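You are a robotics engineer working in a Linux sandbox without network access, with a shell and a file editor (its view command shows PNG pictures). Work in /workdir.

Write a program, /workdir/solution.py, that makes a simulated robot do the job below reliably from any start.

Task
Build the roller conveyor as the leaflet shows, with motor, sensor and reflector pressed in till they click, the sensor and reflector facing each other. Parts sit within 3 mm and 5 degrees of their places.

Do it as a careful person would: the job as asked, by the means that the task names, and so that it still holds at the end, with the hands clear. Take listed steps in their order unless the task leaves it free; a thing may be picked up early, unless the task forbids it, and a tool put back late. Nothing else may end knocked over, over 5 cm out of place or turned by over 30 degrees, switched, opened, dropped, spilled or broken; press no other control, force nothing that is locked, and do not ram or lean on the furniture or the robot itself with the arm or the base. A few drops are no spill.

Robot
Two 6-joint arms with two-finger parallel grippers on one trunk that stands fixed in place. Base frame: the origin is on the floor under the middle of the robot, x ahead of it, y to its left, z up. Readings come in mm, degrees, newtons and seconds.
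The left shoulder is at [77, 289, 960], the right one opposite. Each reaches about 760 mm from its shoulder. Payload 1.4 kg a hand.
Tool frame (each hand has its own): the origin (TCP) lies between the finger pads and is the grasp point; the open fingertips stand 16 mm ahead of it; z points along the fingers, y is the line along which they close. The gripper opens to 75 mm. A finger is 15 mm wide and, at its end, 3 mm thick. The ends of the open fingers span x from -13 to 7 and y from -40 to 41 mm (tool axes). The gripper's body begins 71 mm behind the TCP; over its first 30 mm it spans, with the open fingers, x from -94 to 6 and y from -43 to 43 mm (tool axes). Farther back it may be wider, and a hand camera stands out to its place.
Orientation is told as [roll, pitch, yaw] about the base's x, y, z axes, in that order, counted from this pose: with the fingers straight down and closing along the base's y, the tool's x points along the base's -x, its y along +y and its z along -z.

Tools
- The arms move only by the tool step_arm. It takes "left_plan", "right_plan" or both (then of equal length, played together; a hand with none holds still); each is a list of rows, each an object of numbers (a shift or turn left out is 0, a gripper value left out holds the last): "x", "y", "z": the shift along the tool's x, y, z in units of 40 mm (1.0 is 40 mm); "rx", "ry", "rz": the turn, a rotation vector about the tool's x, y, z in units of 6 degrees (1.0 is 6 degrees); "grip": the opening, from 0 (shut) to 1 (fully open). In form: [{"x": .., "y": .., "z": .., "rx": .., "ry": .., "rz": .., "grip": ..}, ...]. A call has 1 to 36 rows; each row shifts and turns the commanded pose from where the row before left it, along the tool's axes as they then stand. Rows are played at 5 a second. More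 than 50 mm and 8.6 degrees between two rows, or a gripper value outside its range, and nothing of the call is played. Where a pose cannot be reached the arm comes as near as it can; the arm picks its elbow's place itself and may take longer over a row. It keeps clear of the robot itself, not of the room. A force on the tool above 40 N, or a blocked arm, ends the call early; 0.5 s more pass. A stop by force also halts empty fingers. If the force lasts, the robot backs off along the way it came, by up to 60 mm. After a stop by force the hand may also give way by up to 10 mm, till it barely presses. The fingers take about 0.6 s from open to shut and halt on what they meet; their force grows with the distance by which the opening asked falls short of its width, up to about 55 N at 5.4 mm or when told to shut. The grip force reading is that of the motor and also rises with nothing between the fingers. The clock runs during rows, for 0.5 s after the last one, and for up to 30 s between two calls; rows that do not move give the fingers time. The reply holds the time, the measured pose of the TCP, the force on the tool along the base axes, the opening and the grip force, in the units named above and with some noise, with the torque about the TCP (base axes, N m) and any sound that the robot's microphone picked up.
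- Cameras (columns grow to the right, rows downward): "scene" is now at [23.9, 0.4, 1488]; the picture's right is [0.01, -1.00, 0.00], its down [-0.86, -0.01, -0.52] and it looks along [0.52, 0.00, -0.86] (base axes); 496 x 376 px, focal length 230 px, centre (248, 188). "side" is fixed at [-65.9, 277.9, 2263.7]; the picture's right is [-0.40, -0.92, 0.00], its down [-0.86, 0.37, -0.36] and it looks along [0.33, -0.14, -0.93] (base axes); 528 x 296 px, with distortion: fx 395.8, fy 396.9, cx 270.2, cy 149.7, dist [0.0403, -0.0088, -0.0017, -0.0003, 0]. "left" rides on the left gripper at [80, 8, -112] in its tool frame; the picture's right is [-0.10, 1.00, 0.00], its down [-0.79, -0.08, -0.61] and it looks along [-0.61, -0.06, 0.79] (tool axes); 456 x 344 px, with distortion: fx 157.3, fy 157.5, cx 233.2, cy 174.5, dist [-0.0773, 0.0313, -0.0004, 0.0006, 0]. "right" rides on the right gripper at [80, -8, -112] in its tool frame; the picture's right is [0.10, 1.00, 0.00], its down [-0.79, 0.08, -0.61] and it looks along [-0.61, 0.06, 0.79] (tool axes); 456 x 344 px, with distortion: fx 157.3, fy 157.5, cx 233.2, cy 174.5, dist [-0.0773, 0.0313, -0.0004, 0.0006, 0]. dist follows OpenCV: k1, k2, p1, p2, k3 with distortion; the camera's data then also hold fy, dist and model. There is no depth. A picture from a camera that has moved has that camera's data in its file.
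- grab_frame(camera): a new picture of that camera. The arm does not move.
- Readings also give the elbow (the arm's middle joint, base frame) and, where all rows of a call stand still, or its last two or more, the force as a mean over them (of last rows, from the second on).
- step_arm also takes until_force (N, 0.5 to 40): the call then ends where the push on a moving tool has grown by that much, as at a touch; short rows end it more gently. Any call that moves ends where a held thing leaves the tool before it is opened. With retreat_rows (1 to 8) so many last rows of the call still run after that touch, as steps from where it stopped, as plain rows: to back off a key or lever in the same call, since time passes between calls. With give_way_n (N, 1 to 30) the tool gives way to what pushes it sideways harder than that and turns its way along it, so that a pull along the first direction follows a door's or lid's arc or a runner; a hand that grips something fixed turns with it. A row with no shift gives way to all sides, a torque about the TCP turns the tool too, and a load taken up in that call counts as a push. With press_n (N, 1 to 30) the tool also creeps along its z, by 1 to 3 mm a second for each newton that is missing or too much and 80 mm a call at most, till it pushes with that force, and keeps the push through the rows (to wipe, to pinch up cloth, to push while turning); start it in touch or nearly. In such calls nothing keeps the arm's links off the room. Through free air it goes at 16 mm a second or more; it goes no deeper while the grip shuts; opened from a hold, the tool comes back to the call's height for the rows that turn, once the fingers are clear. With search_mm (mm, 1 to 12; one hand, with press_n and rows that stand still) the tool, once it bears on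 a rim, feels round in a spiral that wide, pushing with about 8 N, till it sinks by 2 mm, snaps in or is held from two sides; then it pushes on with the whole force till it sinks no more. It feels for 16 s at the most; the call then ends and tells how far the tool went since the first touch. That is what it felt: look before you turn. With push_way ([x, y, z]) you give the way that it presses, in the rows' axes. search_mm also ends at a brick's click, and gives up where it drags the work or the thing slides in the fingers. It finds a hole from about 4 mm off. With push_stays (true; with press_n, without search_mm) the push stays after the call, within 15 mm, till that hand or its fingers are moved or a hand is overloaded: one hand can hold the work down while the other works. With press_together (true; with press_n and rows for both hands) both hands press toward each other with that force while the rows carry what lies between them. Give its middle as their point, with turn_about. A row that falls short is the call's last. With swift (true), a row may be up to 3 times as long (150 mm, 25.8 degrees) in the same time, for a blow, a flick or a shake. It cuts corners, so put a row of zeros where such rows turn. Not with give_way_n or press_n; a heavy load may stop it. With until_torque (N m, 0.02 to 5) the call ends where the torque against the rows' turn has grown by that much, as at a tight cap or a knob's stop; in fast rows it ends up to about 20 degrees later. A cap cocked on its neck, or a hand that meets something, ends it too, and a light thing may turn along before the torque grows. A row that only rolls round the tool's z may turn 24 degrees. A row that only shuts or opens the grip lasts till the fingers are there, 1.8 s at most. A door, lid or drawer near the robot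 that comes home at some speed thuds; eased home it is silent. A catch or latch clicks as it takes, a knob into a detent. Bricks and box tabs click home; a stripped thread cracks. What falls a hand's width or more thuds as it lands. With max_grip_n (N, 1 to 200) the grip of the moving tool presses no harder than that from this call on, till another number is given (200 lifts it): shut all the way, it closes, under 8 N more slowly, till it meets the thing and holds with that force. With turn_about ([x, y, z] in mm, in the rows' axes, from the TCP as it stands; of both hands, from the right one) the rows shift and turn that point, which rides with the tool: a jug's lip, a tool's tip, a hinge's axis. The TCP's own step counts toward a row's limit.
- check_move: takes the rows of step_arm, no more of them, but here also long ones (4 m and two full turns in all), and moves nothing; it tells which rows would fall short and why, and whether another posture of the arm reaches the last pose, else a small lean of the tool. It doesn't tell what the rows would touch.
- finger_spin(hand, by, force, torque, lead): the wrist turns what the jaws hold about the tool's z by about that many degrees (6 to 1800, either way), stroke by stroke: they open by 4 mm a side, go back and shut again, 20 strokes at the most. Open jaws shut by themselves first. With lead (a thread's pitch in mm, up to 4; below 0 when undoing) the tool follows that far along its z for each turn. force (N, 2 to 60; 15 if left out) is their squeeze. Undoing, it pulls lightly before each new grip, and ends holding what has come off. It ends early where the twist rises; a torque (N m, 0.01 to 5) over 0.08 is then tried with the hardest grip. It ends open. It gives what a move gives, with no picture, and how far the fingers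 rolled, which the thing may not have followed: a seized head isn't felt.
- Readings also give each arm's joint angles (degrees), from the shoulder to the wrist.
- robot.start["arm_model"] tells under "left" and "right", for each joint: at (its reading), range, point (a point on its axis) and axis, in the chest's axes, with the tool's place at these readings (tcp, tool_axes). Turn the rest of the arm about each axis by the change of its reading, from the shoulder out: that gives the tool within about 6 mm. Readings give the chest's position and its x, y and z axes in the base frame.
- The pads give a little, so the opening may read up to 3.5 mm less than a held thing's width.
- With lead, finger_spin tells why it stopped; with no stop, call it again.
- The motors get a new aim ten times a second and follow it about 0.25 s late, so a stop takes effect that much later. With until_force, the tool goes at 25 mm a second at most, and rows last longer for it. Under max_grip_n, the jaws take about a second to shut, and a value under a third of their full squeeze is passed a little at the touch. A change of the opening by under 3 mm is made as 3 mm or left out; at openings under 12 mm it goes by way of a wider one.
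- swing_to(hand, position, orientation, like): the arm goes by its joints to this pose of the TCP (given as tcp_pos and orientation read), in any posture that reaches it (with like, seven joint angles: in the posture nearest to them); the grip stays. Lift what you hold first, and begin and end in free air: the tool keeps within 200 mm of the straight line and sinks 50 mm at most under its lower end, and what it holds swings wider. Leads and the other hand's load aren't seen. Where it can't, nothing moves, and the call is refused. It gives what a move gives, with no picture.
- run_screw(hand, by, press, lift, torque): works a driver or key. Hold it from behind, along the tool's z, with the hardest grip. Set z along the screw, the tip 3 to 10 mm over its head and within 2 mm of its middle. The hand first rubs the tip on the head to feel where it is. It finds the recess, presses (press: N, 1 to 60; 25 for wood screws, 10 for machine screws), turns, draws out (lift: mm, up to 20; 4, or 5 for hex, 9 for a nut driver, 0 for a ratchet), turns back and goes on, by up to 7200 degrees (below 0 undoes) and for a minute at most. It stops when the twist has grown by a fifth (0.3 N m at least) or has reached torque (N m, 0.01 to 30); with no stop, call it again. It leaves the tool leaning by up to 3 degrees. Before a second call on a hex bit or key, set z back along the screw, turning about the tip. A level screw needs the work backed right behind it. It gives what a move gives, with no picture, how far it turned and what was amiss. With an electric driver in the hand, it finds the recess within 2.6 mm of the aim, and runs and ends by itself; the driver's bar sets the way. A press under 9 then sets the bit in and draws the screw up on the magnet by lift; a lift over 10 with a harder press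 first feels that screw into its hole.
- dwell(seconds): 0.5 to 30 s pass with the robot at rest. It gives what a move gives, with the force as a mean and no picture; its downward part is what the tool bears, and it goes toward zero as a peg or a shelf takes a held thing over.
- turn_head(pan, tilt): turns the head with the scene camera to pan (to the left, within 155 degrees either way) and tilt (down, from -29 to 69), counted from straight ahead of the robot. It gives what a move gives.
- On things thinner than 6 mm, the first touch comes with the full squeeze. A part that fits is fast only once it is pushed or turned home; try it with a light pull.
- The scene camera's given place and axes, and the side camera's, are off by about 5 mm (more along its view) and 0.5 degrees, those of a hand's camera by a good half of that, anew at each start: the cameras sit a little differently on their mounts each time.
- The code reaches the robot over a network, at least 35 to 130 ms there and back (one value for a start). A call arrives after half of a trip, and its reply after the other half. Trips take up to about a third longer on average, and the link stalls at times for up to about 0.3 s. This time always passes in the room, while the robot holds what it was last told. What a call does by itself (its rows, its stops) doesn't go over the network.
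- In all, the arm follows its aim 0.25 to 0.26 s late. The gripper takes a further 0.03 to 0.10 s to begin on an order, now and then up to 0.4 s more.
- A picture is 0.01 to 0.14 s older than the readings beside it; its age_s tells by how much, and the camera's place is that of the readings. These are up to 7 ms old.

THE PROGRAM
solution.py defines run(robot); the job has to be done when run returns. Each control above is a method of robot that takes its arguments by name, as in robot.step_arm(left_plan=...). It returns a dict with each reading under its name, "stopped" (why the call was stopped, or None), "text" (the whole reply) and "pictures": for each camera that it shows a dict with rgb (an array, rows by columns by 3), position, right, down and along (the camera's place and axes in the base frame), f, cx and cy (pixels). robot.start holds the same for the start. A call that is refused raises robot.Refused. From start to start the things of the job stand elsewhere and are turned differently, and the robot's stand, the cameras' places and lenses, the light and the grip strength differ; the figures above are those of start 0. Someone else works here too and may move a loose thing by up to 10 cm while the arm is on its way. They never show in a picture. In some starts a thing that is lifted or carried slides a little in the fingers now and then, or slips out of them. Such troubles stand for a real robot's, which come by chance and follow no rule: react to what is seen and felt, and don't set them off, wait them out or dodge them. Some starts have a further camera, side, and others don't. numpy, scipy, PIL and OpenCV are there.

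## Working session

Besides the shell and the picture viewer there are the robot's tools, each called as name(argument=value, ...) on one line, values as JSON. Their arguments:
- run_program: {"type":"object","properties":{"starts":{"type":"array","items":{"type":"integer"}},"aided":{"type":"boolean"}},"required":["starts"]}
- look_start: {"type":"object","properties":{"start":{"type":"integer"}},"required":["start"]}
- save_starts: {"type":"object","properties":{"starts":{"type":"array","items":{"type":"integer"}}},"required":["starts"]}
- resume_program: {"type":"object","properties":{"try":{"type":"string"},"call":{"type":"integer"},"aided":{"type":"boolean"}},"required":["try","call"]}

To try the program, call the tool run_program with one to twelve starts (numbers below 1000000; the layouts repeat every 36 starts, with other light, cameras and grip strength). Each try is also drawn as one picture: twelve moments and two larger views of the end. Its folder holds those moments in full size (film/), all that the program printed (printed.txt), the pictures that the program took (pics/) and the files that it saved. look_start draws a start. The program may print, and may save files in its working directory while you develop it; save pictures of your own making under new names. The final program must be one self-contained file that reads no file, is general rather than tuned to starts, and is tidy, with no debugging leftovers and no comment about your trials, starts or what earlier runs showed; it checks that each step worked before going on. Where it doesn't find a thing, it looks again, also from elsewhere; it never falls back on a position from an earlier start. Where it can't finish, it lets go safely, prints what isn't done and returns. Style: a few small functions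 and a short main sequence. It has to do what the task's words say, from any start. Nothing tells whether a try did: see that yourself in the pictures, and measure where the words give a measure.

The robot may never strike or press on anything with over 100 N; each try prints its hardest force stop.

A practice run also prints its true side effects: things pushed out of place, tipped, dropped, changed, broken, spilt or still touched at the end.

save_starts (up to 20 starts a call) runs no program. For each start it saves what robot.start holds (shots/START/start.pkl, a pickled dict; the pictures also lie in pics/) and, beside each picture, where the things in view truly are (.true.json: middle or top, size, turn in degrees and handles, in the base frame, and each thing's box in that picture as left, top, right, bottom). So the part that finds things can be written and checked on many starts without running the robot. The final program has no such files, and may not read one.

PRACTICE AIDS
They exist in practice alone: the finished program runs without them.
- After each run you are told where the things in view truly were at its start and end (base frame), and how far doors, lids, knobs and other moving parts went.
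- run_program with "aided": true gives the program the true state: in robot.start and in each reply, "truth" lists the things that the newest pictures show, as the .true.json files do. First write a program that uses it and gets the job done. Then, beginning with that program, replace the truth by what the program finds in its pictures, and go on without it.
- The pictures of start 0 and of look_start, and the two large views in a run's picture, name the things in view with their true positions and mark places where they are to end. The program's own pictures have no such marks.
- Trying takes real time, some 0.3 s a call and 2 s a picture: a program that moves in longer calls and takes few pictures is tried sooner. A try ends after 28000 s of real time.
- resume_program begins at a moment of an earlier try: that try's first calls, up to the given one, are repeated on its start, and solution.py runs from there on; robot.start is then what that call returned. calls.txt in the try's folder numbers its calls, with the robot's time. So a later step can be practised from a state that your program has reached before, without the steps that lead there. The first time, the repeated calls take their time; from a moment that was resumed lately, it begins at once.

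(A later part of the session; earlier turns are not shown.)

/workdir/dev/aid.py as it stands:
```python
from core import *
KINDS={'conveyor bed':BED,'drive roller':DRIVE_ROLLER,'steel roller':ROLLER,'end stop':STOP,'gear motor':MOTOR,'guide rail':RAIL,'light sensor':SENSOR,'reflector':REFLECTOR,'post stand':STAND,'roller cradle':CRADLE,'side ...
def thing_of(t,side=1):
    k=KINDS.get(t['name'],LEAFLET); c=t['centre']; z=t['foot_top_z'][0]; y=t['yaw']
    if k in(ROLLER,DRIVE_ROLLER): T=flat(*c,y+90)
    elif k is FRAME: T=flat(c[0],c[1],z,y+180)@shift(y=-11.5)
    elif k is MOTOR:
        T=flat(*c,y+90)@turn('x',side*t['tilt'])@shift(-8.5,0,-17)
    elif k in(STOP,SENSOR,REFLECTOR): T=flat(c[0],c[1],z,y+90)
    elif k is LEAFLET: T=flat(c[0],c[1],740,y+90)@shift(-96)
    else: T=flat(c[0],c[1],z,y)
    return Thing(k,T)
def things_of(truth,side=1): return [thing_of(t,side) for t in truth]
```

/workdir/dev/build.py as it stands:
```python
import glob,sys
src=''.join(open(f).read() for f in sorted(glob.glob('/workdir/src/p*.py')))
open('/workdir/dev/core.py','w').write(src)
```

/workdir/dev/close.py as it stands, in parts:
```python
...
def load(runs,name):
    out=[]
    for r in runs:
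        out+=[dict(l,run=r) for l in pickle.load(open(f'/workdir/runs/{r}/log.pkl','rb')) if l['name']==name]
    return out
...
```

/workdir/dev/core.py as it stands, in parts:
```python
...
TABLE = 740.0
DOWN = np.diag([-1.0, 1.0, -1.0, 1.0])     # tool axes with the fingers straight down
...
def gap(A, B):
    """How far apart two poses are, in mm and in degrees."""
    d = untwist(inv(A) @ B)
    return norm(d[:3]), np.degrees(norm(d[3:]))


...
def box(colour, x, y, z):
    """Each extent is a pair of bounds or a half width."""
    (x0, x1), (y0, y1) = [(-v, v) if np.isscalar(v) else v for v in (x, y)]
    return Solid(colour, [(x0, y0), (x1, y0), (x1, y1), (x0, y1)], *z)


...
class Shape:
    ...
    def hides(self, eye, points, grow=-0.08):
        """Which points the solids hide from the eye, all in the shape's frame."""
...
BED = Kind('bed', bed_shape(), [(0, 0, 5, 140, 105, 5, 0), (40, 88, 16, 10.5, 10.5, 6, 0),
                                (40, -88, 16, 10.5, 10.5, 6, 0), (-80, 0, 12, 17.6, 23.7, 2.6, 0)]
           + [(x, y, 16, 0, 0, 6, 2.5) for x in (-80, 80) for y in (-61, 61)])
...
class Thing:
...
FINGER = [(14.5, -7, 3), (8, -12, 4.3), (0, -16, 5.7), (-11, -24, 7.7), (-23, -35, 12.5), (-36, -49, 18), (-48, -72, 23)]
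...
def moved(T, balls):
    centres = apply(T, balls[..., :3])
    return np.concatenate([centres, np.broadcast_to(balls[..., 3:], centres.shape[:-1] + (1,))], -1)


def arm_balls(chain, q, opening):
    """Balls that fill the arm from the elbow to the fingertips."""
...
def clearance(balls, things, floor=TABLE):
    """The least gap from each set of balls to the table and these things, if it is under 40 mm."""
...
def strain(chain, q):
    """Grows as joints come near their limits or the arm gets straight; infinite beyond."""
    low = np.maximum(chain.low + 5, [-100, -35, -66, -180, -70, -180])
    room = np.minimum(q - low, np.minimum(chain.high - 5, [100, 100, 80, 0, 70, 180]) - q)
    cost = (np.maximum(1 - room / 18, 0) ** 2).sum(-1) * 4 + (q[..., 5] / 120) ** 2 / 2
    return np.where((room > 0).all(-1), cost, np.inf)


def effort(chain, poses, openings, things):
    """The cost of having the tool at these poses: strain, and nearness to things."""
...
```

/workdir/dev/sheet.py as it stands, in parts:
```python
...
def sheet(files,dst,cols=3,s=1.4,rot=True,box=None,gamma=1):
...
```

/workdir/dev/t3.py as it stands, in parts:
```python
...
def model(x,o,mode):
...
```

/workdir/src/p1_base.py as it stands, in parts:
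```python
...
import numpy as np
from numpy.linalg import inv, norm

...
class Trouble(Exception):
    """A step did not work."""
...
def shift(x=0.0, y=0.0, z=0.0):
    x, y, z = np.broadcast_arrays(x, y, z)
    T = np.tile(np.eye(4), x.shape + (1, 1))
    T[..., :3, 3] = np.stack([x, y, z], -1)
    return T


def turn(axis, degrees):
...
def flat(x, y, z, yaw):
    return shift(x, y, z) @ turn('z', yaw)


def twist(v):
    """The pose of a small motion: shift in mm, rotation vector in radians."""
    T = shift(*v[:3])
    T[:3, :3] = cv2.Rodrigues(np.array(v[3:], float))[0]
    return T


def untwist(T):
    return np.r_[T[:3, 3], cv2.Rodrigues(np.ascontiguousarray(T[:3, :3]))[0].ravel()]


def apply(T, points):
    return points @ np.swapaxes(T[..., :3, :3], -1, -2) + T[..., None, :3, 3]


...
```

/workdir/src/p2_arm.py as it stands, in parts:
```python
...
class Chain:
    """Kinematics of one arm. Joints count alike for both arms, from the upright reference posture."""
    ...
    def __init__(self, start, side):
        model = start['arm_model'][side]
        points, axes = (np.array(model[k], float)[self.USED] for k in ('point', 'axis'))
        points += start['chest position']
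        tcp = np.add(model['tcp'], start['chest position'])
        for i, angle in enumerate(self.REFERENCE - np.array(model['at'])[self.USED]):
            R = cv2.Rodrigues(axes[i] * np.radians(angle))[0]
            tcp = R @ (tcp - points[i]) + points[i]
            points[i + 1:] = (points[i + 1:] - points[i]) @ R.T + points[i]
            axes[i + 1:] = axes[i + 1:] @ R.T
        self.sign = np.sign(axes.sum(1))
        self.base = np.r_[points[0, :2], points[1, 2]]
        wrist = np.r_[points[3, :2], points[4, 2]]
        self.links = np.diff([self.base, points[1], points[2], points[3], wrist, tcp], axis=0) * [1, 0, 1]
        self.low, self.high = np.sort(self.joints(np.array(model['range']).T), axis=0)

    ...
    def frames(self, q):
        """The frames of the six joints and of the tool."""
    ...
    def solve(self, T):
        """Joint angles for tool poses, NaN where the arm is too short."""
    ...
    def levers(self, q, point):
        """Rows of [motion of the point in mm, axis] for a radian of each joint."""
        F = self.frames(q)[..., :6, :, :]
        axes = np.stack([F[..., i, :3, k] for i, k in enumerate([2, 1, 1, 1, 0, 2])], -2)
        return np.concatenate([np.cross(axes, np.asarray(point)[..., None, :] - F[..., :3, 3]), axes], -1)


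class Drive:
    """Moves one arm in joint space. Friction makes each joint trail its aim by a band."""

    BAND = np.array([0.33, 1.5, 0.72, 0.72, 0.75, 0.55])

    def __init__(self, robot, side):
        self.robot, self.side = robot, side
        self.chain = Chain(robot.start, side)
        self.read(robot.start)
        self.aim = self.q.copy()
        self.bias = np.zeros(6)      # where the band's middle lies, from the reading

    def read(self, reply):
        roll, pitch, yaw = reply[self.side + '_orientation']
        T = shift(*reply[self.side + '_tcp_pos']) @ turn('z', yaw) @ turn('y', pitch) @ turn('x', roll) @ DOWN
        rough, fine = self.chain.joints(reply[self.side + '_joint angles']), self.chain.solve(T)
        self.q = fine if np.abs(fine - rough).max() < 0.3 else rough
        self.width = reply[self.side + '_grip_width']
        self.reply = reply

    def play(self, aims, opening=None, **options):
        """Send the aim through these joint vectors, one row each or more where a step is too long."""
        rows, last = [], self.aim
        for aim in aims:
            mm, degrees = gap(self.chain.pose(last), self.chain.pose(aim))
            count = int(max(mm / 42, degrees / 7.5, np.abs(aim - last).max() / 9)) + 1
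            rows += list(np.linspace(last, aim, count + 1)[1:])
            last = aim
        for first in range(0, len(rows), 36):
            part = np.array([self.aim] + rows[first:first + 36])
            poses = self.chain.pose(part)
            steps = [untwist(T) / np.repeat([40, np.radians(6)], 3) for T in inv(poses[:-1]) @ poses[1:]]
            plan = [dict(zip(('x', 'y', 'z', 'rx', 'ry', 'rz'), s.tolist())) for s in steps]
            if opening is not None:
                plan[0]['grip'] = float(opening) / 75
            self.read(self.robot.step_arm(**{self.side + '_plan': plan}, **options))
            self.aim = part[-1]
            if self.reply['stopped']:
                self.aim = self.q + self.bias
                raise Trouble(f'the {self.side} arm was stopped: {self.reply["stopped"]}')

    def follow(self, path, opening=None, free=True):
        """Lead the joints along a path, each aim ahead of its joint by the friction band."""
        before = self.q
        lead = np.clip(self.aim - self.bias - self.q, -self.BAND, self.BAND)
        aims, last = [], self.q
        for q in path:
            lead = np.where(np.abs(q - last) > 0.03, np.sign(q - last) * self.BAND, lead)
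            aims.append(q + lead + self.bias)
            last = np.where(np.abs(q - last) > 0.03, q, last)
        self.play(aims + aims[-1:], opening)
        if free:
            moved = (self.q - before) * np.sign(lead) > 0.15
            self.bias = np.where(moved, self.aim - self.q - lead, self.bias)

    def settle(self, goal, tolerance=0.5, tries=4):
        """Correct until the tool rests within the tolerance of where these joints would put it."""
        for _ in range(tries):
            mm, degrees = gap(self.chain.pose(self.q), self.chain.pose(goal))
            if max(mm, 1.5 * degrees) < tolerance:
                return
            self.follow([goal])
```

```bash
cd /workdir; python - <<'EOF'
p='/workdir/src/p2_arm.py'; s=open(p).read()
s=s[:s.index("class Drive:")]
s+='''class Drive:
    """Moves one arm's joints, as they are read. Friction makes each joint trail its aim by a band."""

    def __init__(self, robot, side):
        self.robot, self.side = robot, side
        self.chain = Chain(robot.start, side)
        self.read(robot.start)
        self.aim = self.q
        self.bias = np.zeros(6)      # the middle of the band, from the reading

    def read(self, reply):
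        roll, pitch, yaw = reply[self.side + '_orientation']
        T = shift(*reply[self.side + '_tcp_pos']) @ turn('z', yaw) @ turn('y', pitch) @ turn('x', roll) @ DOWN
        rough, fine = self.chain.joints(reply[self.side + '_joint angles']), self.chain.solve(T)
        self.q = fine if np.abs(fine - rough).max() < 0.3 else rough
        self.width, self.reply = reply[self.side + '_grip_width'], reply

    @property
    def band(self):
        reach = norm(self.chain.frames(self.q)[3, :2, 3] - self.chain.base[:2])
        return np.array([0.25, np.interp(reach, (270, 450), (1.0, 1.35)), 0.62, 0.62, 0.62, 0.48])

    def swing(self, q):
        """Go to these joints through free air; afterwards the aim is known exactly."""
        T = self.chain.pose(q) @ DOWN
        angles = np.degrees([np.arctan2(T[2, 1], T[2, 2]), -np.arcsin(T[2, 0]), np.arctan2(T[1, 0], T[0, 0])])
        self.read(self.robot.swing_to(hand=self.side, position=T[:3, 3].tolist(), orientation=angles.tolist()))
        self.aim, self.bias = q, np.zeros(6)

    def play(self, aims, opening=None, **options):
        """Send the aim through these joint vectors, one row each or more where a step is too long."""
        rows, last = [], self.aim
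        for aim in aims:
            mm, degrees = gap(self.chain.pose(last), self.chain.pose(aim))
            count = int(max(mm / 42, degrees / 7.5, np.abs(aim - last).max() / 9)) + 1
            rows += list(np.linspace(last, aim, count + 1)[1:])
            last = aim
        for first in range(0, len(rows), 36):
            part = np.array([self.aim] + rows[first:first + 36])
            poses = self.chain.pose(part)
            steps = [untwist(T) / np.repeat([40, np.radians(6)], 3) for T in inv(poses[:-1]) @ poses[1:]]
            plan = [dict(zip(('x', 'y', 'z', 'rx', 'ry', 'rz'), s.tolist())) for s in steps]
            if opening is not None:
                plan[0]['grip'] = float(opening) / 75
            self.read(self.robot.step_arm(**{self.side + '_plan': plan}, **options))
            self.aim = part[-1]
            if self.reply['stopped']:
                self.aim = self.q + self.bias
                raise Trouble(f'the {self.side} arm was stopped: {self.reply["stopped"]}')

    def follow(self, path, opening=None, free=True):
        """Lead the joints along a path, each aim ahead of its joint by the band. In free air, learn where that lies."""
        band, before, last, aims = self.band, self.q, self.q, []
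        lead = np.clip(self.aim - self.bias - self.q, -0.8 * band, 0.8 * band)
        for q in path:
            goes = np.abs(q - last) > [0.03, 0.04, 0.04, 0.06, 0.06, 0.08]
            lead, last = np.where(goes, np.sign(q - last) * band, lead), np.where(goes, q, last)
            aims.append(last + lead + self.bias)
        self.play(aims + aims[-1:], opening)
        if free:
            ahead = self.aim - self.q
            went = ((self.q - before) * lead > 0) & (np.abs(self.q - before) > 0.1) & (np.abs(lead) >= band)
            self.bias = np.where(went, ahead - lead, np.clip(self.bias, ahead - band, ahead + band))


'''
open(p,'w').write(s)
EOF
cat > src/p5_vision.py <<'EOF'
# ---------------------------------------------------------------- fitting shapes to the edges in pictures

def camera_pose(picture):
    u, _, v = np.linalg.svd(np.array([picture[k] for k in ('right', 'down', 'along')]).T)
    T = shift(*picture['position'])
    T[:3, :3] = u @ v
    return T


class View:
    """A picture with its camera, and a mask of the pixels that show the room."""

    def __init__(self, picture):
        self.rgb, self.pose = picture['rgb'], camera_pose(picture)
        self.f = np.array([picture['f'], picture.get('fy', picture['f'])])
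        self.centre = np.array([picture['cx'], picture['cy']]) - 0.5
        self.dist = np.array(picture.get('dist', np.zeros(5)), float)
        self.light = cv2.GaussianBlur(self.rgb.astype(np.float32) ** 2 / 255, (0, 0), 0.6)
        rows, columns = np.indices(self.rgb.shape[:2])
        self.mask = np.uint8(norm((np.dstack([columns, rows]) - self.centre) / self.f, axis=2) < 1.25)
        self.mask[:3] = self.mask[-3:] = self.mask[:, :3] = self.mask[:, -3:] = 0

    def pixels(self, points, pose=None):
        x, y, z = np.moveaxis(apply(inv(self.pose if pose is None else pose), points), -1, 0)
        x, y = np.clip(np.array([x, y]) / np.maximum(z, 1e-3), -9, 9)
        r = np.minimum(x * x + y * y, 4)
        k1, k2, p1, p2, k3 = self.dist
        g = 1 + r * (k1 + r * (k2 + r * k3))
        return np.stack([x * g + 2 * p1 * x * y + p2 * (r + 2 * x * x),
                         y * g + p1 * (r + 2 * y * y) + 2 * p2 * x * y], -1) * self.f + self.centre

    def outline(self, points, mask, value=0, grow=2):
        """Paint the outline of a convex body into a mask."""
        hull = cv2.convexHull(self.pixels(points).round().astype(np.int32))
        cv2.fillConvexPoly(mask, hull, value)
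        cv2.polylines(mask, [hull], True, value, 2 * grow + 1)


def sample(image, pixels, how=cv2.INTER_LINEAR):
    grid = np.atleast_3d(pixels.T).T if pixels.ndim == 2 else pixels
    values = cv2.remap(image, np.ascontiguousarray(grid, np.float32), None, how) if pixels.size else image[:1, :0]
    return values[0] if pixels.ndim == 2 else values


def unhidden(view, points, things):
    """Which of these points the camera can see past the hand and the things."""
    seen = sample(view.mask, view.pixels(points), cv2.INTER_NEAREST) > 0
    for thing in things:
        shape, back = thing.kind.shape, inv(thing.pose)
        eye, local = (back @ view.pose)[:3, 3], apply(back, points)
        rays = (local - eye) / norm(local - eye, axis=1)[:, None]
        near = np.flatnonzero(seen & (norm(np.cross(rays, shape.middle - eye), axis=1) < shape.radius))
        if len(near):
            seen[near] = ~shape.hides(eye, local[near])
    return seen


Edges = namedtuple('Edges', 'points tangents lengths sizes')


def visible_edges(view, group, others=()):
    """The edge points of a group of things that show in a view. Creases count less than outlines."""
    rows = []
    for thing in group:
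        shape = thing.kind.shape
        a, b = (((inv(thing.pose) @ view.pose)[:3, 3] - shape.points) * shape.normals).sum(-1)
        shown = np.where(shape.smooth, a * b < 0, (a > 0) | (b > 0))
        rows.append(np.c_[apply(thing.pose, shape.points), shape.tangents @ thing.pose[:3, :3].T, shape.lengths,
                          np.where((a * b < 0) | shape.drawn, 1, 0.3)][shown])
    rows = np.concatenate(rows)
    rows = rows[unhidden(view, rows[:, :3], [*group, *others])]
    return Edges(rows[:, :3], rows[:, 3:6], rows[:, 6], rows[:, 7])


def nearest_edge(view, pixels, normals, blur):
    """How far along each normal the likeliest edge lies, and how far to trust it."""
    steps = np.arange(-int(2.5 * blur + 2), int(2.5 * blur + 2) + 0.1, 0.5)
    lines, aside = pixels[:, None] + steps[:, None] * normals[:, None], normals[:, None, ::-1] * [-1.2, 1.2]
    light = sum(sample(view.light, lines + k * aside) for k in (-1, 0, 1)) / 3
    slope = norm(light[:, 2:] - light[:, :-2], axis=2) / 1.73
    a, b, c = slope[:, :-2], slope[:, 1:-1], slope[:, 2:]
    peak = (b > a) & (b >= c)
    offsets = steps[2:-2] + 0.25 * peak * (c - a) / np.maximum(2 * b - a - c, 1e-6)
    contrast = b / (2 * light[:, 2:-2].mean(2) + 12.5)
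    trust = peak * contrast ** 2 / (contrast ** 2 + 0.035 ** 2) * np.exp(-0.5 * (offsets / blur) ** 2)
    rank = trust * np.sqrt(contrast)
    best = np.arange(len(rank)), rank.argmax(1)
    return offsets[best], trust[best] * rank[best] / (rank.sum(1) + 1e-9)


Match = namedtuple('Match', 'slopes offsets weights size')


def match(view, edges, motion, frame, blur):
    """Compare edge points, moved by a motion, with the picture. Slopes are pixels per twist of the moved frame."""
    if not len(edges.points):
        return Match(np.zeros((0, 6)), np.zeros(0), np.zeros(0), 0.0)
    local, frame = apply(inv(frame), edges.points), motion @ frame
    pixels = view.pixels(apply(frame, local + 0.1 * np.eye(4)[:, None, 1:]))
    pixels, slopes = pixels[0], np.moveaxis(pixels[1:] - pixels[0], 0, -1) * 10
    along = (slopes @ (edges.tangents @ (inv(motion) @ frame)[:3, :3])[..., None])[..., 0]
    scale = norm(along, axis=1) + 1e-9
    normals = along[:, ::-1] * [1, -1] / scale[:, None]
    offsets, trust = nearest_edge(view, pixels, normals, blur)
    across, sizes = (normals[:, None] @ slopes)[:, 0], edges.sizes * np.minimum(scale * edges.lengths / 3, 1.5)
    return Match(np.c_[across, np.cross(local, across)], offsets, trust * sizes, sizes.sum())


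Fit = namedtuple('Fit', 'motion quality size information')
COARSE, FINE = (5, 5, 3.5, 3.5, 2.5, 2, 1.4, 1, 1), (2, 1.4, 1.4, 1, 1, 1)


def fit(views, group, frame, leeway, blurs=FINE, others=(), edges=None):
    """The motion that lays a group of things onto their edges in the views.

    The leeway tells how far, in mm and degrees along the axes of the frame, the group is likely to be off."""
    prior, state = np.diag(1 / (np.array(leeway) * np.repeat([1, np.pi / 180], 3)) ** 2), np.eye(4)
    for count, blur in enumerate(blurs):
        motion = frame @ state @ inv(frame)
        if count == 0:
            edges = edges or [visible_edges(view, group, others) for view in views]
        matches = [match(view, e, motion, frame, blur) for view, e in zip(views, edges)]
        slopes, offsets, weights = (np.concatenate(column) for column in list(zip(*matches))[:3])
        pull = slopes.T * weights / blur ** 2
        state = state @ twist(np.linalg.solve(pull @ slopes + prior, pull @ offsets - prior @ untwist(state)))
    size = sum(m.size for m in matches)
    return Fit(frame @ state @ inv(frame), weights.sum() / (size + 1e-9), size, pull @ slopes)


EOF
cat > src/p6_hand.py <<'EOF'
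# ---------------------------------------------------------------- an arm with its camera

def finger_edges(opening):
    """Points on the fingers' outlines, in the tool's frame."""
    rows = []
    for a, b, count in (((4.9, 2.9, 16), (5.3, 7.7, -11.3), 6), ((5.3, 7.7, -11.3), (5.4, 22.9, -48), 10),
                        ((-12.2, -0.14, 8.8), (-49, 1.9, -32), 12)):
        for side in (1, -1):
            ends = (np.array([a, b]) + [0, opening / 2, 0]) * [1, side, 1]
            step = (ends[1] - ends[0]) / count
            rows += [np.r_[ends[0] + (k + 0.5) * step, step / norm(step), norm(step), 1] for k in range(count)]
    rows = np.array(rows)
    return Edges(rows[:, :3], rows[:, 3:6], rows[:, 6], rows[:, 7])


class Arm(Drive):
    """An arm whose readings are corrected by what its camera has seen. Poses and joints here are the true ones."""

    def __init__(self, robot, side):
        super().__init__(robot, side)
        self.mount = inv(self.chain.pose(self.q)) @ camera_pose(robot.start['pictures'][side])
        self.errors = np.zeros(18)   # joint offsets, their sag under the arm's weight, and the camera's misplacement
        self.load = None             # the thing in the hand, and its pose in the tool's frame

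    def true_joints(self, q, errors=None):
        errors = self.errors if errors is None else errors
        weight = self.chain.levers(q, (self.chain.pose(q) @ shift(-40, 0, -90))[..., :3, 3])[..., 2]
        return q + errors[:6] + errors[6:12] * weight / 400

    def camera(self, q, errors=None):
        errors = self.errors if errors is None else errors
        return self.chain.pose(self.true_joints(q, errors)) @ twist(errors[12:]) @ self.mount

    def as_read(self, joints):
        q = joints - self.errors[:6]
        return q + joints - self.true_joints(q)

    @property
    def joints(self):
        return self.true_joints(self.q)

    @property
    def pose(self):
        return self.chain.pose(self.joints)

    def look(self):
        """A view from the hand's camera, with the hand masked out."""
        view = View(self.robot.grab_frame(camera=self.side)['pictures'][self.side])
        q = self.chain.solve(view.pose @ inv(self.mount))
        self.q = q if np.abs(q - self.q).max() < 3 else self.q
        view.q, view.opening, view.pose = self.q, self.width, self.camera(self.q)
        for side in (1, -1):
            finger = [(x, side * (self.width / 2 + y), z) for z, back, thick in [(16, -6, 3)] + FINGER[3:] + [(-58, -94, 26)]
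                      for x in (back, 5.5) for y in (0, thick)]
            view.outline(apply(self.pose, np.array(finger)), view.mask, grow=1)
        view.outline(apply(self.pose, box('black', (-94, 8), 46, (-101, -55)).corners), view.mask)
        return view

    def glide(self, poses, opening=None, free=True):
        """Move the tool through these poses."""
        path = self.chain.solve(np.array(poses))
        if np.isnan(path).any():
            raise Trouble(f'the {self.side} arm does not reach')
        self.follow(self.as_read(path), opening, free)

    def raised(self, joints, height):
        """Postures that lift the tool straight up to a height, drawn in as far as the arm's length asks."""
        T, path = self.chain.pose(joints), [joints]
        inward = self.chain.base[:2] - T[:2, 3]
        pulls = np.outer(np.arange(0, 200, 3), inward / norm(inward)).T
        for rise in np.linspace(0, height - T[2, 3], max(0, int(np.ceil((height - T[2, 3]) / 35))) + 1)[1:]:
            options = self.chain.solve(shift(*pulls, rise) @ T)
            path += list(options[options[:, 2] > min(joints[2], -60)][:1])
        return path

    def tucked(self, joints):
        T = shift(*self.chain.base[:2], 0) @ turn('z', joints[0]) @ flat(340, 0, TABLE + 250, joints[5] * -1) @ DOWN
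        return self.chain.solve(T)

    def route(self, goal, things):
        """The lowest way to these joints on which the arm and its load keep clear of all things."""
        options = [(height, ()) for height in (0, 90, 140, 190, 250)] + [(250, tucks) for tucks in ((0,), (1,), (0, 1))]
        best = -np.inf, None
        for height, tucks in options:
            up, down = self.raised(self.joints, TABLE + height), self.raised(goal, TABLE + height)[::-1]
            corners = [up[-1]] + [self.tucked((self.joints, goal)[i]) for i in tucks] + [down[0]]
            across = np.concatenate([np.linspace(a, b, int(np.abs(b - a).max() / 1.5) + 2)
                                     for a, b in zip(corners, corners[1:])])
            room = clearance(arm_balls(self.chain, across, np.full(len(across), self.width + 4)), things)
            if self.load:
                room = np.minimum(room, clearance(moved(self.chain.pose(across) @ self.load[1], self.load[0].kind.balls), things))
            if room.min() > best[0]:
                best = room.min(), up[1:] + corners[1:] + down[1:]
            if room.min() > 14:
                break
        if best[0] < 0:
            raise Trouble(f'no clear way for the {self.side} arm')
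        return best[1]

    def travel(self, pose, things, opening=None):
        goal = self.chain.solve(pose)
        if np.isnan(goal).any():
            raise Trouble(f'the {self.side} arm does not reach')
        self.follow(self.as_read(np.array(self.route(goal, things))), opening)

    def rest_pose(self):
        side = np.sign(self.chain.base[1])
        return flat(200, 560 * side, 980, 60 * side) @ DOWN


def viewpoint(arm, target, distance, things, taste=None):
    """A clear and easy tool pose from which the camera sees a point beyond the fingertips."""
    heading = np.degrees(np.arctan2(*(target - arm.chain.base)[1::-1]))
    yaw, pitch, aim = (v.ravel() for v in np.meshgrid(np.arange(-90, 91, 15), np.arange(-48, 25, 8), (5, 15, 25)))
    eye = shift(*arm.mount[:3, 3]) @ turn('y', -aim) @ shift(z=distance)
    poses = shift(*target) @ turn('z', heading + yaw) @ turn('y', pitch) @ DOWN @ shift(*-eye[:, :3, 3].T)
    cost = effort(arm.chain, shift(z=-20) @ poses, 75, things) + strain(arm.chain, arm.chain.solve(poses))
    cost += ((pitch - aim + 25) / 25) ** 2 + ((aim - 20) / 20) ** 2 + (taste(yaw, pitch) if taste else (yaw / 90) ** 2)
    return poses[cost.argmin()], cost.min()


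EOF
python dev/build.py; cat > dev/c1.py <<'EOF'
from aid import *
import pickle,time
from scipy.optimize import least_squares
class Fake:
    def __init__(s,st): s.start=pickle.load(open(f'/workdir/shots/{st}/start.pkl','rb'))
    def grab_frame(s,camera): return {'pictures':{camera:s.pic}}
def view_of(arm,l):
    arm.read(l['r']); arm.robot.pic=l['pic']; return arm.look()
if __name__=='__main__':
    st=0; R=Fake(st); L=pickle.load(open(f'/workdir/runs/009_start{st}/log.pkl','rb'))
    arm=Arm(R,'left'); from sheet import sheet; ims=[]
    for l in [l for l in L[1:] if l['h']=='left'][:6]:
        v=view_of(arm,l); ims.append((v.rgb*(.4+.6*v.mask[...,None])+(1-v.mask[...,None])*[60,0,0]).astype(np.uint8))
    sheet(ims,'/workdir/view/a.png',cols=3,s=1.2)
EOF
cd dev; python c1.py
```

```text
(no output)
```

View /workdir/view/a.png

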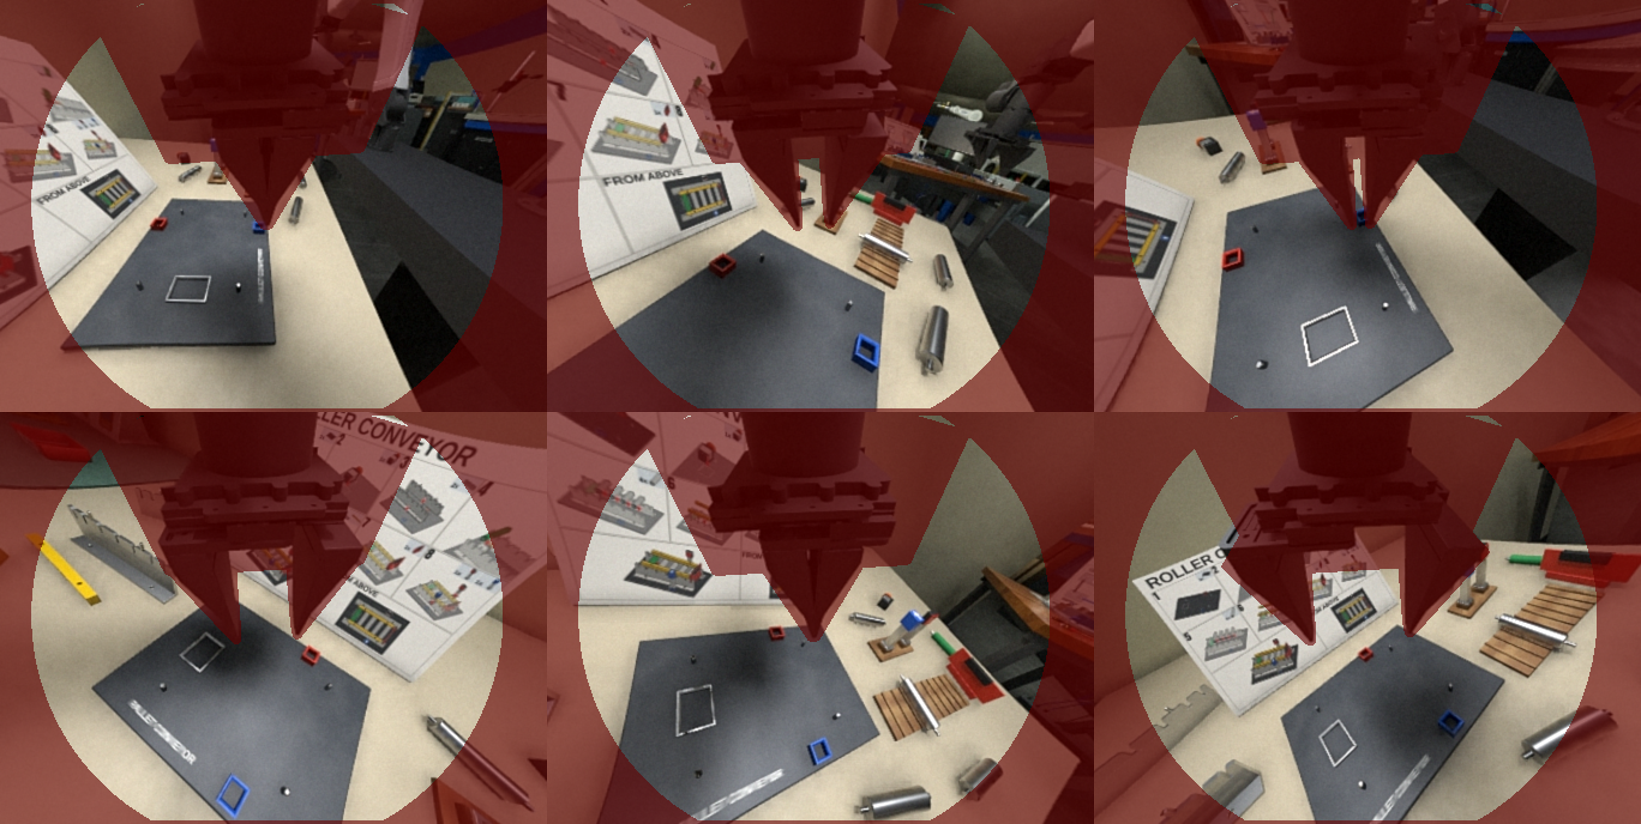

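```bash
cd /workdir; cat >> src/p6_hand.py <<'EOF'
# ---------------------------------------------------------------- calibration on the bed

ERROR_MEANS = np.zeros(18)
ERROR_SPREADS = np.r_[1.2, 1.5, 1.5, 3, 3, 3, 1e-3, 0.5, 0.5, 0.5, 0.5, 0.5, 2, 2, 3, 0.005, 0.005, 0.005]

Sighting = namedtuple('Sighting', 'q relative root')     # joints as read, the bed from the camera, and its weight


def root_of(information):
    return np.linalg.cholesky(information + 1e-9 * np.eye(6)).T


def sight_bed(view, bed, others):
    """Where the camera sees the bed, when the arm may still be some degrees off."""
    leeway, eye, fits = (15, 15, 15, 4, 4, 4), view.pose, []
    for a, b in sorted(itertools.product(range(-9, 10, 3), repeat=2), key=norm):
        view.pose = eye @ turn('x', a) @ turn('y', b)
        found = fit([view], [bed], bed.pose, leeway, COARSE, others)
        fits.append((found.quality * found.size, inv(found.motion) @ view.pose))
        if found.quality > 0.65 and found.size > 100:
            break
    view.pose = max(fits, key=lambda f: f[0])[1]
    found = fit([view], [bed], bed.pose, leeway, FINE, others)
    view.pose = inv(found.motion) @ view.pose
    return Sighting(view.q, inv(view.pose) @ bed.pose, root_of(found.information)) if found.quality > 0.55 else None


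def sight_fingers(arm, views):
    """How the camera sits on the hand, from the fingers' outlines: a twist and its weight."""
    for view in views:
        view.pose = arm.mount
    found = fit(views, [], np.eye(4), (2, 2, 3, 0.25, 0.25, 0.25), COARSE[2:] + FINE[3:],
                edges=[finger_edges(view.opening) for view in views])
    return untwist(inv(found.motion)), root_of(found.information) * np.sqrt(3 / len(views))


def calibrate(arms, sightings, fingers, guess):
    """Set the arms' errors so that all sightings agree on one pose of the bed, and return that pose."""
    def misfit(x):
        bed, rows = guess @ flat(x[0], x[1], 0, x[2]), [x[:3] / (6, 6, 1)]
        for arm, seen, (offset, root), errors in zip(arms, sightings, fingers, x[3:].reshape(-1, 18)):
            cameras = arm.camera(np.array([s.q for s in seen]), errors)
            rows += [0.5 * s.root @ untwist(inv(s.relative) @ inv(camera) @ bed) for s, camera in zip(seen, cameras)]
            rows += [root @ (errors[12:] - offset), (errors - ERROR_MEANS) / ERROR_SPREADS]
        return np.concatenate(rows)

    x = least_squares(misfit, np.concatenate([np.zeros(3)] + [arm.errors for arm in arms]), loss='soft_l1', f_scale=2,
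                      x_scale=np.r_[6, 6, 1, np.tile(ERROR_SPREADS, len(arms))], max_nfev=12).x
    for arm, errors in zip(arms, x[3:].reshape(-1, 18)):
        arm.errors = errors
    return guess @ flat(x[0], x[1], 0, x[2])


EOF
sed -i 's/^from numpy.linalg import inv, norm/from numpy.linalg import inv, norm\nfrom scipy.optimize import least_squares/' src/p1_base.py
python dev/build.py; cat > dev/c2.py <<'EOF'
from c1 import *
import core
np.set_printoptions(precision=2,suppress=True,linewidth=160)
D={}
for st in(0,2,5,6,20,30):
    R=Fake(st); L=pickle.load(open(f'/workdir/runs/009_start{st}/log.pkl','rb'))
    th=things_of(L[0]['truth']); bed=[t for t in th if t.kind is BED][0]
    S=[];F=[];A=[]
    for h in('left','right'):
        arm=Arm(R,h); LL=[l for l in L[1:] if l['h']==h]; t0=time.time()
        V=[view_of(arm,l) for l in LL]
        f=sight_fingers(arm,[view_of(arm,l) for l in LL if l['r'][h+'_grip_width']>15]); arm.errors[12:]=f[0]
        seen=[]
        for l in LL:
            s=sight_bed(view_of(arm,l),bed,[])
            if s: 
                seen.append(s)
                if len(seen) in(1,2,4): calibrate([arm],[seen],[f],bed.pose)
        S.append(seen);F.append(f);A.append(arm); print(st,h,len(seen),f[0]*[1,1,1,57,57,57],f'{time.time()-t0:.1f}s')
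    t0=time.time(); B=calibrate(A,S,F,bed.pose); print(untwist(inv(bed.pose)@B)*[1,1,1,57,57,57],f'{time.time()-t0:.1f}s')
    for a in A: print('  ',a.errors*np.r_[[1]*15,57,57,57])
    D[st]=(bed.pose,[[tuple(s) for s in x] for x in S],F)
pickle.dump(D,open('sight.pkl','wb'))
EOF
cd dev; export OMP_NUM_THREADS=1 OPENBLAS_NUM_THREADS=1; python c2.py
```

```text
0 left 24 [ 0.92  0.26 -1.38 -0.34 -0.13 -0.2 ] 1.5s
0 right 24 [-1.07 -4.24 -1.14 -0.19 -0.07  0.18] 1.8s
[-0.44  6.31  0.    0.    0.    0.52] 0.8s
   [ 0.81  1.22 -0.16  0.12 -0.27 -1.05  0.    0.38  0.61  0.32 -0.97 -0.    1.39  0.18 -2.5  -0.25  0.3  -0.06]
   [ 0.83 -1.15  0.82 -3.17 -1.   -3.25 -0.   -0.53  0.08  0.08  0.06  0.   -0.63 -4.31 -1.93 -0.26  0.12  0.09]
2 left 24 [ 4.08 -1.55 -2.85  0.08  0.01  0.32] 1.5s
2 right 24 [ 2.8   2.17 -1.79  0.    0.07  0.04] 1.3s
[ 5.39  6.28  0.    0.    0.   -0.25] 0.8s
   [ 0.2  -0.12 -0.44 -1.72 -2.9  -2.88 -0.   -0.17 -0.65 -0.54 -0.33 -0.02  4.3  -1.61 -3.24  0.12  0.09  0.23]
   [ 0.1   0.76 -0.46 -0.52 -2.23  0.34  0.   -0.08  0.02 -0.54 -1.72 -0.04  3.96  2.   -4.98  0.21 -0.01  0.22]
5 left 24 [ 0.7   3.13 -0.58  0.03 -0.18  0.07] 1.3s
5 right 24 [-0.54  0.4   0.66  0.13 -0.03 -0.05] 1.3s
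[ 5.89  2.    0.    0.    0.   -0.39] 0.9s
   [-0.73 -0.45  0.66 -0.01  1.29 -1.64 -0.   -0.25 -0.24 -0.39 -0.55  0.01  1.27  3.14 -1.77  0.09 -0.04  0.06]
   [-1.39  1.22 -0.6   1.73  2.24  0.66  0.    0.06 -0.65 -0.31 -0.47  0.01  2.06  0.38 -3.2  -0.02 -0.24 -0.06]
6 left 24 [ 0.62 -0.45 -0.9  -0.   -0.05 -0.06] 1.3s
6 right 24 [ 0.38  3.67 -1.41  0.25  0.05  0.03] 1.3s
[-11.59  -3.44   0.     0.     0.     1.86] 0.8s
   [ 1.73 -0.84  0.38  1.08  0.92  0.92  0.   -0.61 -1.02  0.52 -1.01  0.01  1.29 -0.38 -2.37  0.02  0.01 -0.05]
   [ 1.67 -0.23  0.26 -2.1   0.07 -3.36 -0.   -0.49  0.23 -0.8  -0.53 -0.04  0.41  3.6  -2.67  0.33  0.05  0.02]
20 left 24 [ 1.37  2.97  0.23 -0.41  0.07 -0.11] 1.4s
20 right 24 [-1.26 -1.76 -1.56 -0.11 -0.09  0.08] 1.3s
[-9.8  -0.56  0.    0.    0.    1.56] 0.8s
   [ 1.22 -0.86  0.55  0.48  1.62  1.33 -0.   -0.38 -0.83 -0.15 -1.75 -0.02  1.84  2.98 -0.65 -0.19  0.19  0.18]
   [ 1.66 -0.11  0.34 -3.46 -0.86  2.15 -0.   -0.34 -0.09 -0.25 -0.21  0.04 -0.29 -1.8  -3.84 -0.32  0.09 -0.21]
30 left 24 [-4.39  1.39  1.18 -0.02 -0.01 -0.12] 1.3s
30 right 24 [-0.58  0.48  4.94 -0.23  0.05 -0.  ] 1.4s
[  1.35 -13.38   0.     0.     0.    -0.75] 0.9s
   [-0.85 -1.44  1.44  0.5   1.21 -0.52 -0.   -0.85 -0.51  0.41 -0.62 -0.01 -3.77  1.46 -0.38  0.01  0.2  -0.01]
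   [-0.19  0.91  0.14  3.38 -0.36  0.36 -0.    0.11  0.07  0.08 -1.66 -0.04  0.47  0.6   1.82 -0.41 -0.21 -0.12]
```

```bash
cd /workdir; python - <<'EOF'
p='/workdir/src/p6_hand.py'; s=open(p).read()
a=s.index("def calibrate(")
s=s[:a]+'''def calibrate(arm, sightings, fingers, bed):
    """Set the arm's errors so that it puts the bed where that is, from every viewpoint."""
    def misfit(errors):
        cameras = arm.camera(np.array([s.q for s in sightings]), errors)
        rows = [0.5 * s.root @ untwist(inv(camera @ s.relative) @ bed.pose) for s, camera in zip(sightings, cameras)]
        return np.concatenate(rows + [fingers[1] @ (errors[12:18] - fingers[0]), (errors - ERROR_MEANS) / ERROR_SPREADS])

    arm.errors = least_squares(misfit, arm.errors, loss='soft_l1', f_scale=2, x_scale=ERROR_SPREADS, max_nfev=12).x
    arm.chain.base = arm.model.base + np.r_[arm.errors[18:], 0]


'''
s=s.replace("ERROR_MEANS = np.zeros(18)","ERROR_MEANS = np.r_[np.zeros(7), -0.3, -0.3, -0.3, -0.8, np.zeros(9)]")
s=s.replace("np.r_[1.2, 1.5, 1.5, 3, 3, 3, 1e-3, 0.5, 0.5, 0.5, 0.5, 0.5, 2, 2, 3, 0.005, 0.005, 0.005]","np.r_[1.5, 1.2, 1.2, 2.5, 2.5, 2.5, 0.01, 0.3, 0.4, 0.5, 0.8, 0.01, 3, 3, 3, 0.004, 0.004, 0.004, 6, 6]")
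s=s.replace("""        self.mount = inv(self.chain.pose(self.q))""","""        self.chain = Chain(robot.start, side)
        self.mount = inv(self.model.pose(self.q))""")
s=s.replace("np.zeros(18)   # joint offsets, their sag under the arm's weight, and the camera's misplacement","np.zeros(20)   # joint offsets, their sag under the arm's weight, camera's and base's misplacement")
s=s.replace("self.chain.levers(q, (self.chain.pose(q) @","self.model.levers(q, (self.model.pose(q) @")
s=s.replace("return self.chain.pose(self.true_joints(q, errors)) @ twist(errors[12:]) @ self.mount","return shift(*errors[18:]) @ self.model.pose(self.true_joints(q, errors)) @ twist(errors[12:18]) @ self.mount")
s=s.replace("q = self.chain.solve(view.pose @ inv(self.mount))","q = self.model.solve(view.pose @ inv(self.mount))")
open(p,'w').write(s)
p='/workdir/src/p2_arm.py'; s=open(p).read()
a=s.index("class Drive:")
s=s[:a]+s[a:].replace("self.chain","self.model")
open(p,'w').write(s)
EOF
python dev/build.py; cat > dev/c3.py <<'EOF'
from c1 import *
import core
np.set_printoptions(precision=2,suppress=True,linewidth=160)
D=pickle.load(open('sight.pkl','rb')); rng=np.random.default_rng(0)
for n in(5,7,10,24):
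  E=[];P=[];W=[]
  for st,(B,S,F) in D.items():
    for h,seen,f in zip(('left','right'),S,F):
        seen=[Sighting(*s) for s in seen]; arm=Arm(Fake(st),h); bed=Thing(BED,B)
        calibrate(arm,seen,f,bed); full=arm.errors.copy()
        if n==24: print(st,h[0],arm.errors*np.r_[[1]*15,57,57,57,1,1])
        for rep in range(2 if n<24 else 1):
            arm.errors=np.zeros(20); i=rng.permutation(24); calibrate(arm,[seen[k] for k in i[:n]],f,bed)
            for k in (i[n:] if n<24 else i):
                s=seen[k]; C=arm.camera(s.q); tip=inv(arm.mount)
                E.append(np.r_[(C@tip)[:3,3]-(B@inv(s.relative)@tip)[:3,3],np.degrees(untwist(C@s.relative@inv(B))[3:])])
            q=np.array([[0,55,-55,-35,0,0],[0,0,40,-40,0,0],[0,30,0,-30,0,60.]])
            W.append(arm.camera(q)[:,2,3]-arm.camera(q,full)[:,2,3])
  print(n,np.sqrt(np.mean(np.square(E),0)),np.percentile(np.abs(E),98,axis=0),np.std(W,0))
EOF
cd dev; export OMP_NUM_THREADS=1 OPENBLAS_NUM_THREADS=1; python c3.py
```

```text
5 [2.59 2.37 1.67 0.51 0.81 0.32] [5.99 7.88 4.28 1.43 1.81 0.87] [1.29 1.53 1.36]
7 [2.06 1.57 1.51 0.4  0.65 0.26] [4.16 3.55 4.05 1.03 1.45 0.64] [0.78 0.78 0.99]
10 [2.29 1.55 1.48 0.4  0.71 0.26] [4.58 3.57 3.95 1.03 1.44 0.62] [0.79 0.94 0.47]
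0 l [ 0.04 -0.21  0.34 -0.08 -0.57 -0.85 -0.   -0.29 -0.32  0.19 -2.52  0.    1.64  0.34 -2.93 -0.19 -0.03  0.    2.53  2.97]
0 r [  0.61   0.23  -0.17  -4.27  -1.03  -3.59  -0.    -0.21  -0.05  -0.09  -0.09   0.    -0.29  -4.59  -3.78  -0.04   0.08   0.04 -15.88  -5.22]
2 l [ 0.33 -0.05 -0.51 -1.68 -2.95 -2.84  0.   -0.12 -0.58 -0.78 -0.48 -0.    4.18 -1.69 -2.84  0.09  0.12  0.18 -6.26  6.06]
2 r [ 0.48  0.96 -0.79 -0.51 -2.19  0.13 -0.    0.04 -0.23 -0.57 -1.74 -0.    3.84  1.94 -4.59  0.25  0.05  0.12 -3.6   3.05]
5 l [-0.53 -0.27  0.57 -0.11  1.12 -1.54 -0.   -0.19 -0.23 -0.31 -0.18 -0.    1.41  3.25 -2.09 -0.01 -0.06  0.    5.04  0.92]
5 r [-0.75  0.55 -0.37  1.55  2.3   0.41  0.   -0.11 -0.94 -0.62 -2.9   0.    0.85  0.38 -1.4   0.06  0.15 -0.1  10.02 -3.  ]
6 l [-0.28 -0.96  0.33  1.11  0.83  1.01 -0.   -0.58 -1.11  0.28 -1.65  0.    1.07 -0.4  -1.61 -0.06  0.08 -0.07  9.76 -0.31]
6 r [ 0.05  0.31 -0.23 -2.17  0.16 -3.58  0.   -0.17 -0.08 -0.27 -0.06 -0.    0.75  3.01 -2.46  0.34  0.05  0.04 -9.49 -4.47]
20 l [-0.47 -0.3   0.5   0.52  1.57  1.29 -0.   -0.12 -0.5  -0.35 -0.81 -0.    1.94  2.96 -1.5  -0.2   0.13  0.04  6.69  0.47]
20 r [ 0.18  0.01  0.23 -3.46 -0.82  2.13 -0.   -0.29 -0.02 -0.48 -0.45  0.   -0.36 -1.78 -3.56 -0.28  0.16 -0.16 -9.94 -1.77]
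30 l [-0.16 -1.41  1.39  0.55  1.17 -0.49 -0.   -0.8  -0.46  0.09 -1.01 -0.   -3.75  1.45  0.11 -0.02  0.21 -0.02  9.93 -2.3 ]
30 r [ 0.65  0.43  0.17  3.27 -0.45  0.23  0.   -0.14 -0.22 -0.05 -2.47 -0.    0.28  0.41  2.45 -0.52 -0.17 -0.21 18.11 -3.08]
24 [2.16 1.4  1.45 0.38 0.69 0.23] [4.43 3.33 3.98 0.97 1.36 0.57] [0. 0. 0.]
```

```bash
cd /workdir/dev; export OMP_NUM_THREADS=1 OPENBLAS_NUM_THREADS=1; cat > c4.py <<'EOF'
from c1 import *
np.set_printoptions(precision=2,suppress=True,linewidth=160)
D=pickle.load(open('sight.pkl','rb'))
for st,(B,S,F) in D.items():
    for h,seen,f in zip(('left','right'),S,F):
        seen=[Sighting(*s) for s in seen]; arm=Arm(Fake(st),h); bed=Thing(BED,B)
        calibrate(arm,seen,f,bed); E=[]
        for s in seen:
            C=arm.camera(s.q); tip=inv(arm.mount)
            E.append(np.r_[(C@tip)[:3,3]-(B@inv(s.relative)@tip)[:3,3],np.degrees(untwist(C@s.relative@inv(B))[3:]),norm(s.root@untwist(inv(C@s.relative)@B))])
        print(st,h[0],np.mean(E,0),np.std(E,0))
        if st==0 and h=='left': print(np.array(E))
EOF
python c4.py; python t3.py 2>&1 | tail -22
```

```text
0 l [ 1.41  0.96  0.67 -0.26  0.5  -0.11  8.49] [1.11 0.95 1.32 0.26 0.37 0.19 4.08]
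[[ 3.37  0.92  2.53 -0.28  1.37 -0.2   8.24]
 [ 0.23 -0.11 -0.   -0.31  0.02 -0.02  5.18]
 [ 1.62  1.36  1.37 -0.2   0.25 -0.14 14.55]
 [ 0.78  1.98  0.11 -0.44  0.17  0.12  7.95]
 [ 1.36  0.08 -0.35 -0.38  0.79 -0.51 16.95]
 [ 2.83  1.32  1.72 -0.44  0.58 -0.1  12.04]
 [ 0.2   1.46  0.94 -0.06  0.39  0.13  6.34]
 [ 0.83  0.1  -0.24 -0.21  0.42  0.15  4.24]
 [ 3.68  0.24  5.03  0.02  1.67 -0.02 13.34]
 [ 2.16  0.95 -1.   -0.15  0.6  -0.11  5.2 ]
 [-1.15 -0.69  1.03 -0.04  0.03 -0.2   9.19]
 [ 1.08  1.3  -0.57 -0.36  0.32  0.02  4.25]
 [ 1.58  0.62 -0.17 -0.18  0.7  -0.32  6.17]
 [ 2.93  1.48  1.26 -0.37  0.41  0.24 11.83]
 [ 1.66  1.    2.14 -0.12  0.7  -0.14  5.91]
 [ 0.42  1.45  0.26 -0.47  0.2   0.12  5.14]
 [ 2.03 -0.37 -0.91  0.    0.76 -0.5   8.99]
 [ 0.78  4.    0.78 -1.2   0.39 -0.29  7.29]
 [ 2.24  0.97  1.39 -0.13  0.19 -0.14 14.44]
 [ 0.17  0.03  0.06 -0.35  0.34 -0.26 10.24]
 [ 2.13  0.34 -0.86 -0.14  0.59 -0.23  3.85]
 [ 0.63  1.62  1.54  0.3   0.4   0.09 15.32]
 [ 0.88  1.42 -0.04 -0.32  0.31 -0.21  2.98]
 [ 1.43  1.64  0.16 -0.31  0.41 -0.03  4.11]]
0 r [ 1.94 -1.26  1.1   0.34  0.76  0.13  9.6 ] [1.4  0.87 1.53 0.23 0.34 0.17 3.52]
2 l [ 1.01  0.49  0.71 -0.07  0.35 -0.07  7.33] [1.13 1.48 1.02 0.37 0.3  0.19 4.56]
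2 r [ 1.97  0.22  1.03 -0.05  0.63  0.05  8.37] [1.9  1.44 1.46 0.41 0.57 0.24 4.09]
5 l [ 1.42  0.65  0.26 -0.22  0.45 -0.13  8.97] [1.   1.3  1.03 0.37 0.22 0.24 4.02]
5 r [1.93 0.   0.7  0.01 0.66 0.04 9.06] [0.82 1.01 0.99 0.25 0.3  0.21 3.23]
6 l [ 1.44  0.47  0.79 -0.14  0.56 -0.06  7.51] [0.94 0.93 1.41 0.28 0.3  0.16 4.3 ]
6 r [ 1.7  -1.13  0.47  0.33  0.56  0.04  9.24] [1.32 1.25 1.44 0.29 0.3  0.24 3.85]
20 l [ 1.84  0.72  0.65 -0.18  0.64 -0.1   8.82] [0.94 1.15 0.98 0.27 0.27 0.16 3.36]
20 r [ 1.94 -0.81  0.49  0.29  0.6   0.13  9.05] [1.55 1.39 1.45 0.37 0.34 0.31 2.57]
30 l [ 2.44  0.75  0.5  -0.23  0.8  -0.07  7.98] [0.96 1.21 1.13 0.33 0.27 0.16 4.27]
30 r [ 1.91  0.39  0.61 -0.15  0.57  0.08  8.2 ] [1.12 0.99 1.34 0.27 0.26 0.2  3.29]
[ 0.    9.85  6.32  0.61  0.   -0.  ] [0.   2.28 0.26 0.26 0.16 0.01]
mode gd
[  1.56   1.93   1.48   0.65   0.48   0.18 279.08]
meas sigma [0.17 0.18 0.4  0.27 0.23 0.1 ]
mode gl
[  1.66   1.93   1.41   0.65   0.5    0.2  297.21]
meas sigma [0.17 0.18 0.4  0.27 0.23 0.1 ]
mode gdl
0 l 230 d [-0.11 -0.13 -0.07 -0.01 -0.08 -0.04] l [ 0.73 -0.5   0.1   0.34 -0.06 -0.11]
0 r 318 d [-0.1  -0.08 -0.07 -0.06 -0.17  0.09] l [ 1.56  1.   -0.62  1.08  0.13 -0.1 ]
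2 l 197 d [-0.14 -0.03 -0.02 -0.02 -0.19 -0.1 ] l [ 1.09  1.3  -0.23  0.23 -0.45  0.08]
2 r 226 d [-0.03 -0.07 -0.    0.01 -0.05 -0.08] l [ 0.21  0.16 -0.2  -0.09 -3.33 -0.03]
5 l 294 d [ 0.   -0.05  0.01 -0.04 -0.04 -0.02] l [-0.31  0.13 -0.2   0.29 -0.48 -0.14]
5 r 220 d [-0.05 -0.17 -0.1  -0.07 -0.15 -0.1 ] l [-0.06 -1.73 -0.37 -0.19 -1.18  0.04]
6 l 201 d [-0.08 -0.05  0.    0.04 -0.11  0.04] l [ 0.01 -0.03 -0.01  0.51  0.03 -0.09]
6 r 258 d [-0.14  0.04  0.06  0.05 -0.13 -0.07] l [ 0.81  0.01 -0.59  0.13 -2.34 -0.05]
20 l 289 d [-0.05 -0.01  0.03  0.01 -0.1  -0.07] l [ 0.04 -0.36  0.24  0.65  0.46 -0.04]
20 r 234 d [-0.    0.    0.   -0.01 -0.06  0.03] l [ 1.11 -1.43 -0.27 -0.1  -2.9  -0.2 ]
30 l 240 d [-0.11 -0.04  0.01 -0.03 -0.14 -0.12] l [-0.18 -0.47  0.02  0.37  0.28  0.07]
30 r 262 d [-0.03 -0.07  0.06  0.06 -0.07  0.01] l [-0.84 -1.47 -0.19  0.31 -1.06 -0.  ]
[  1.61   1.87   1.4    0.64   0.49   0.2  247.45]
meas sigma [0.17 0.18 0.4  0.27 0.23 0.1 ]
```

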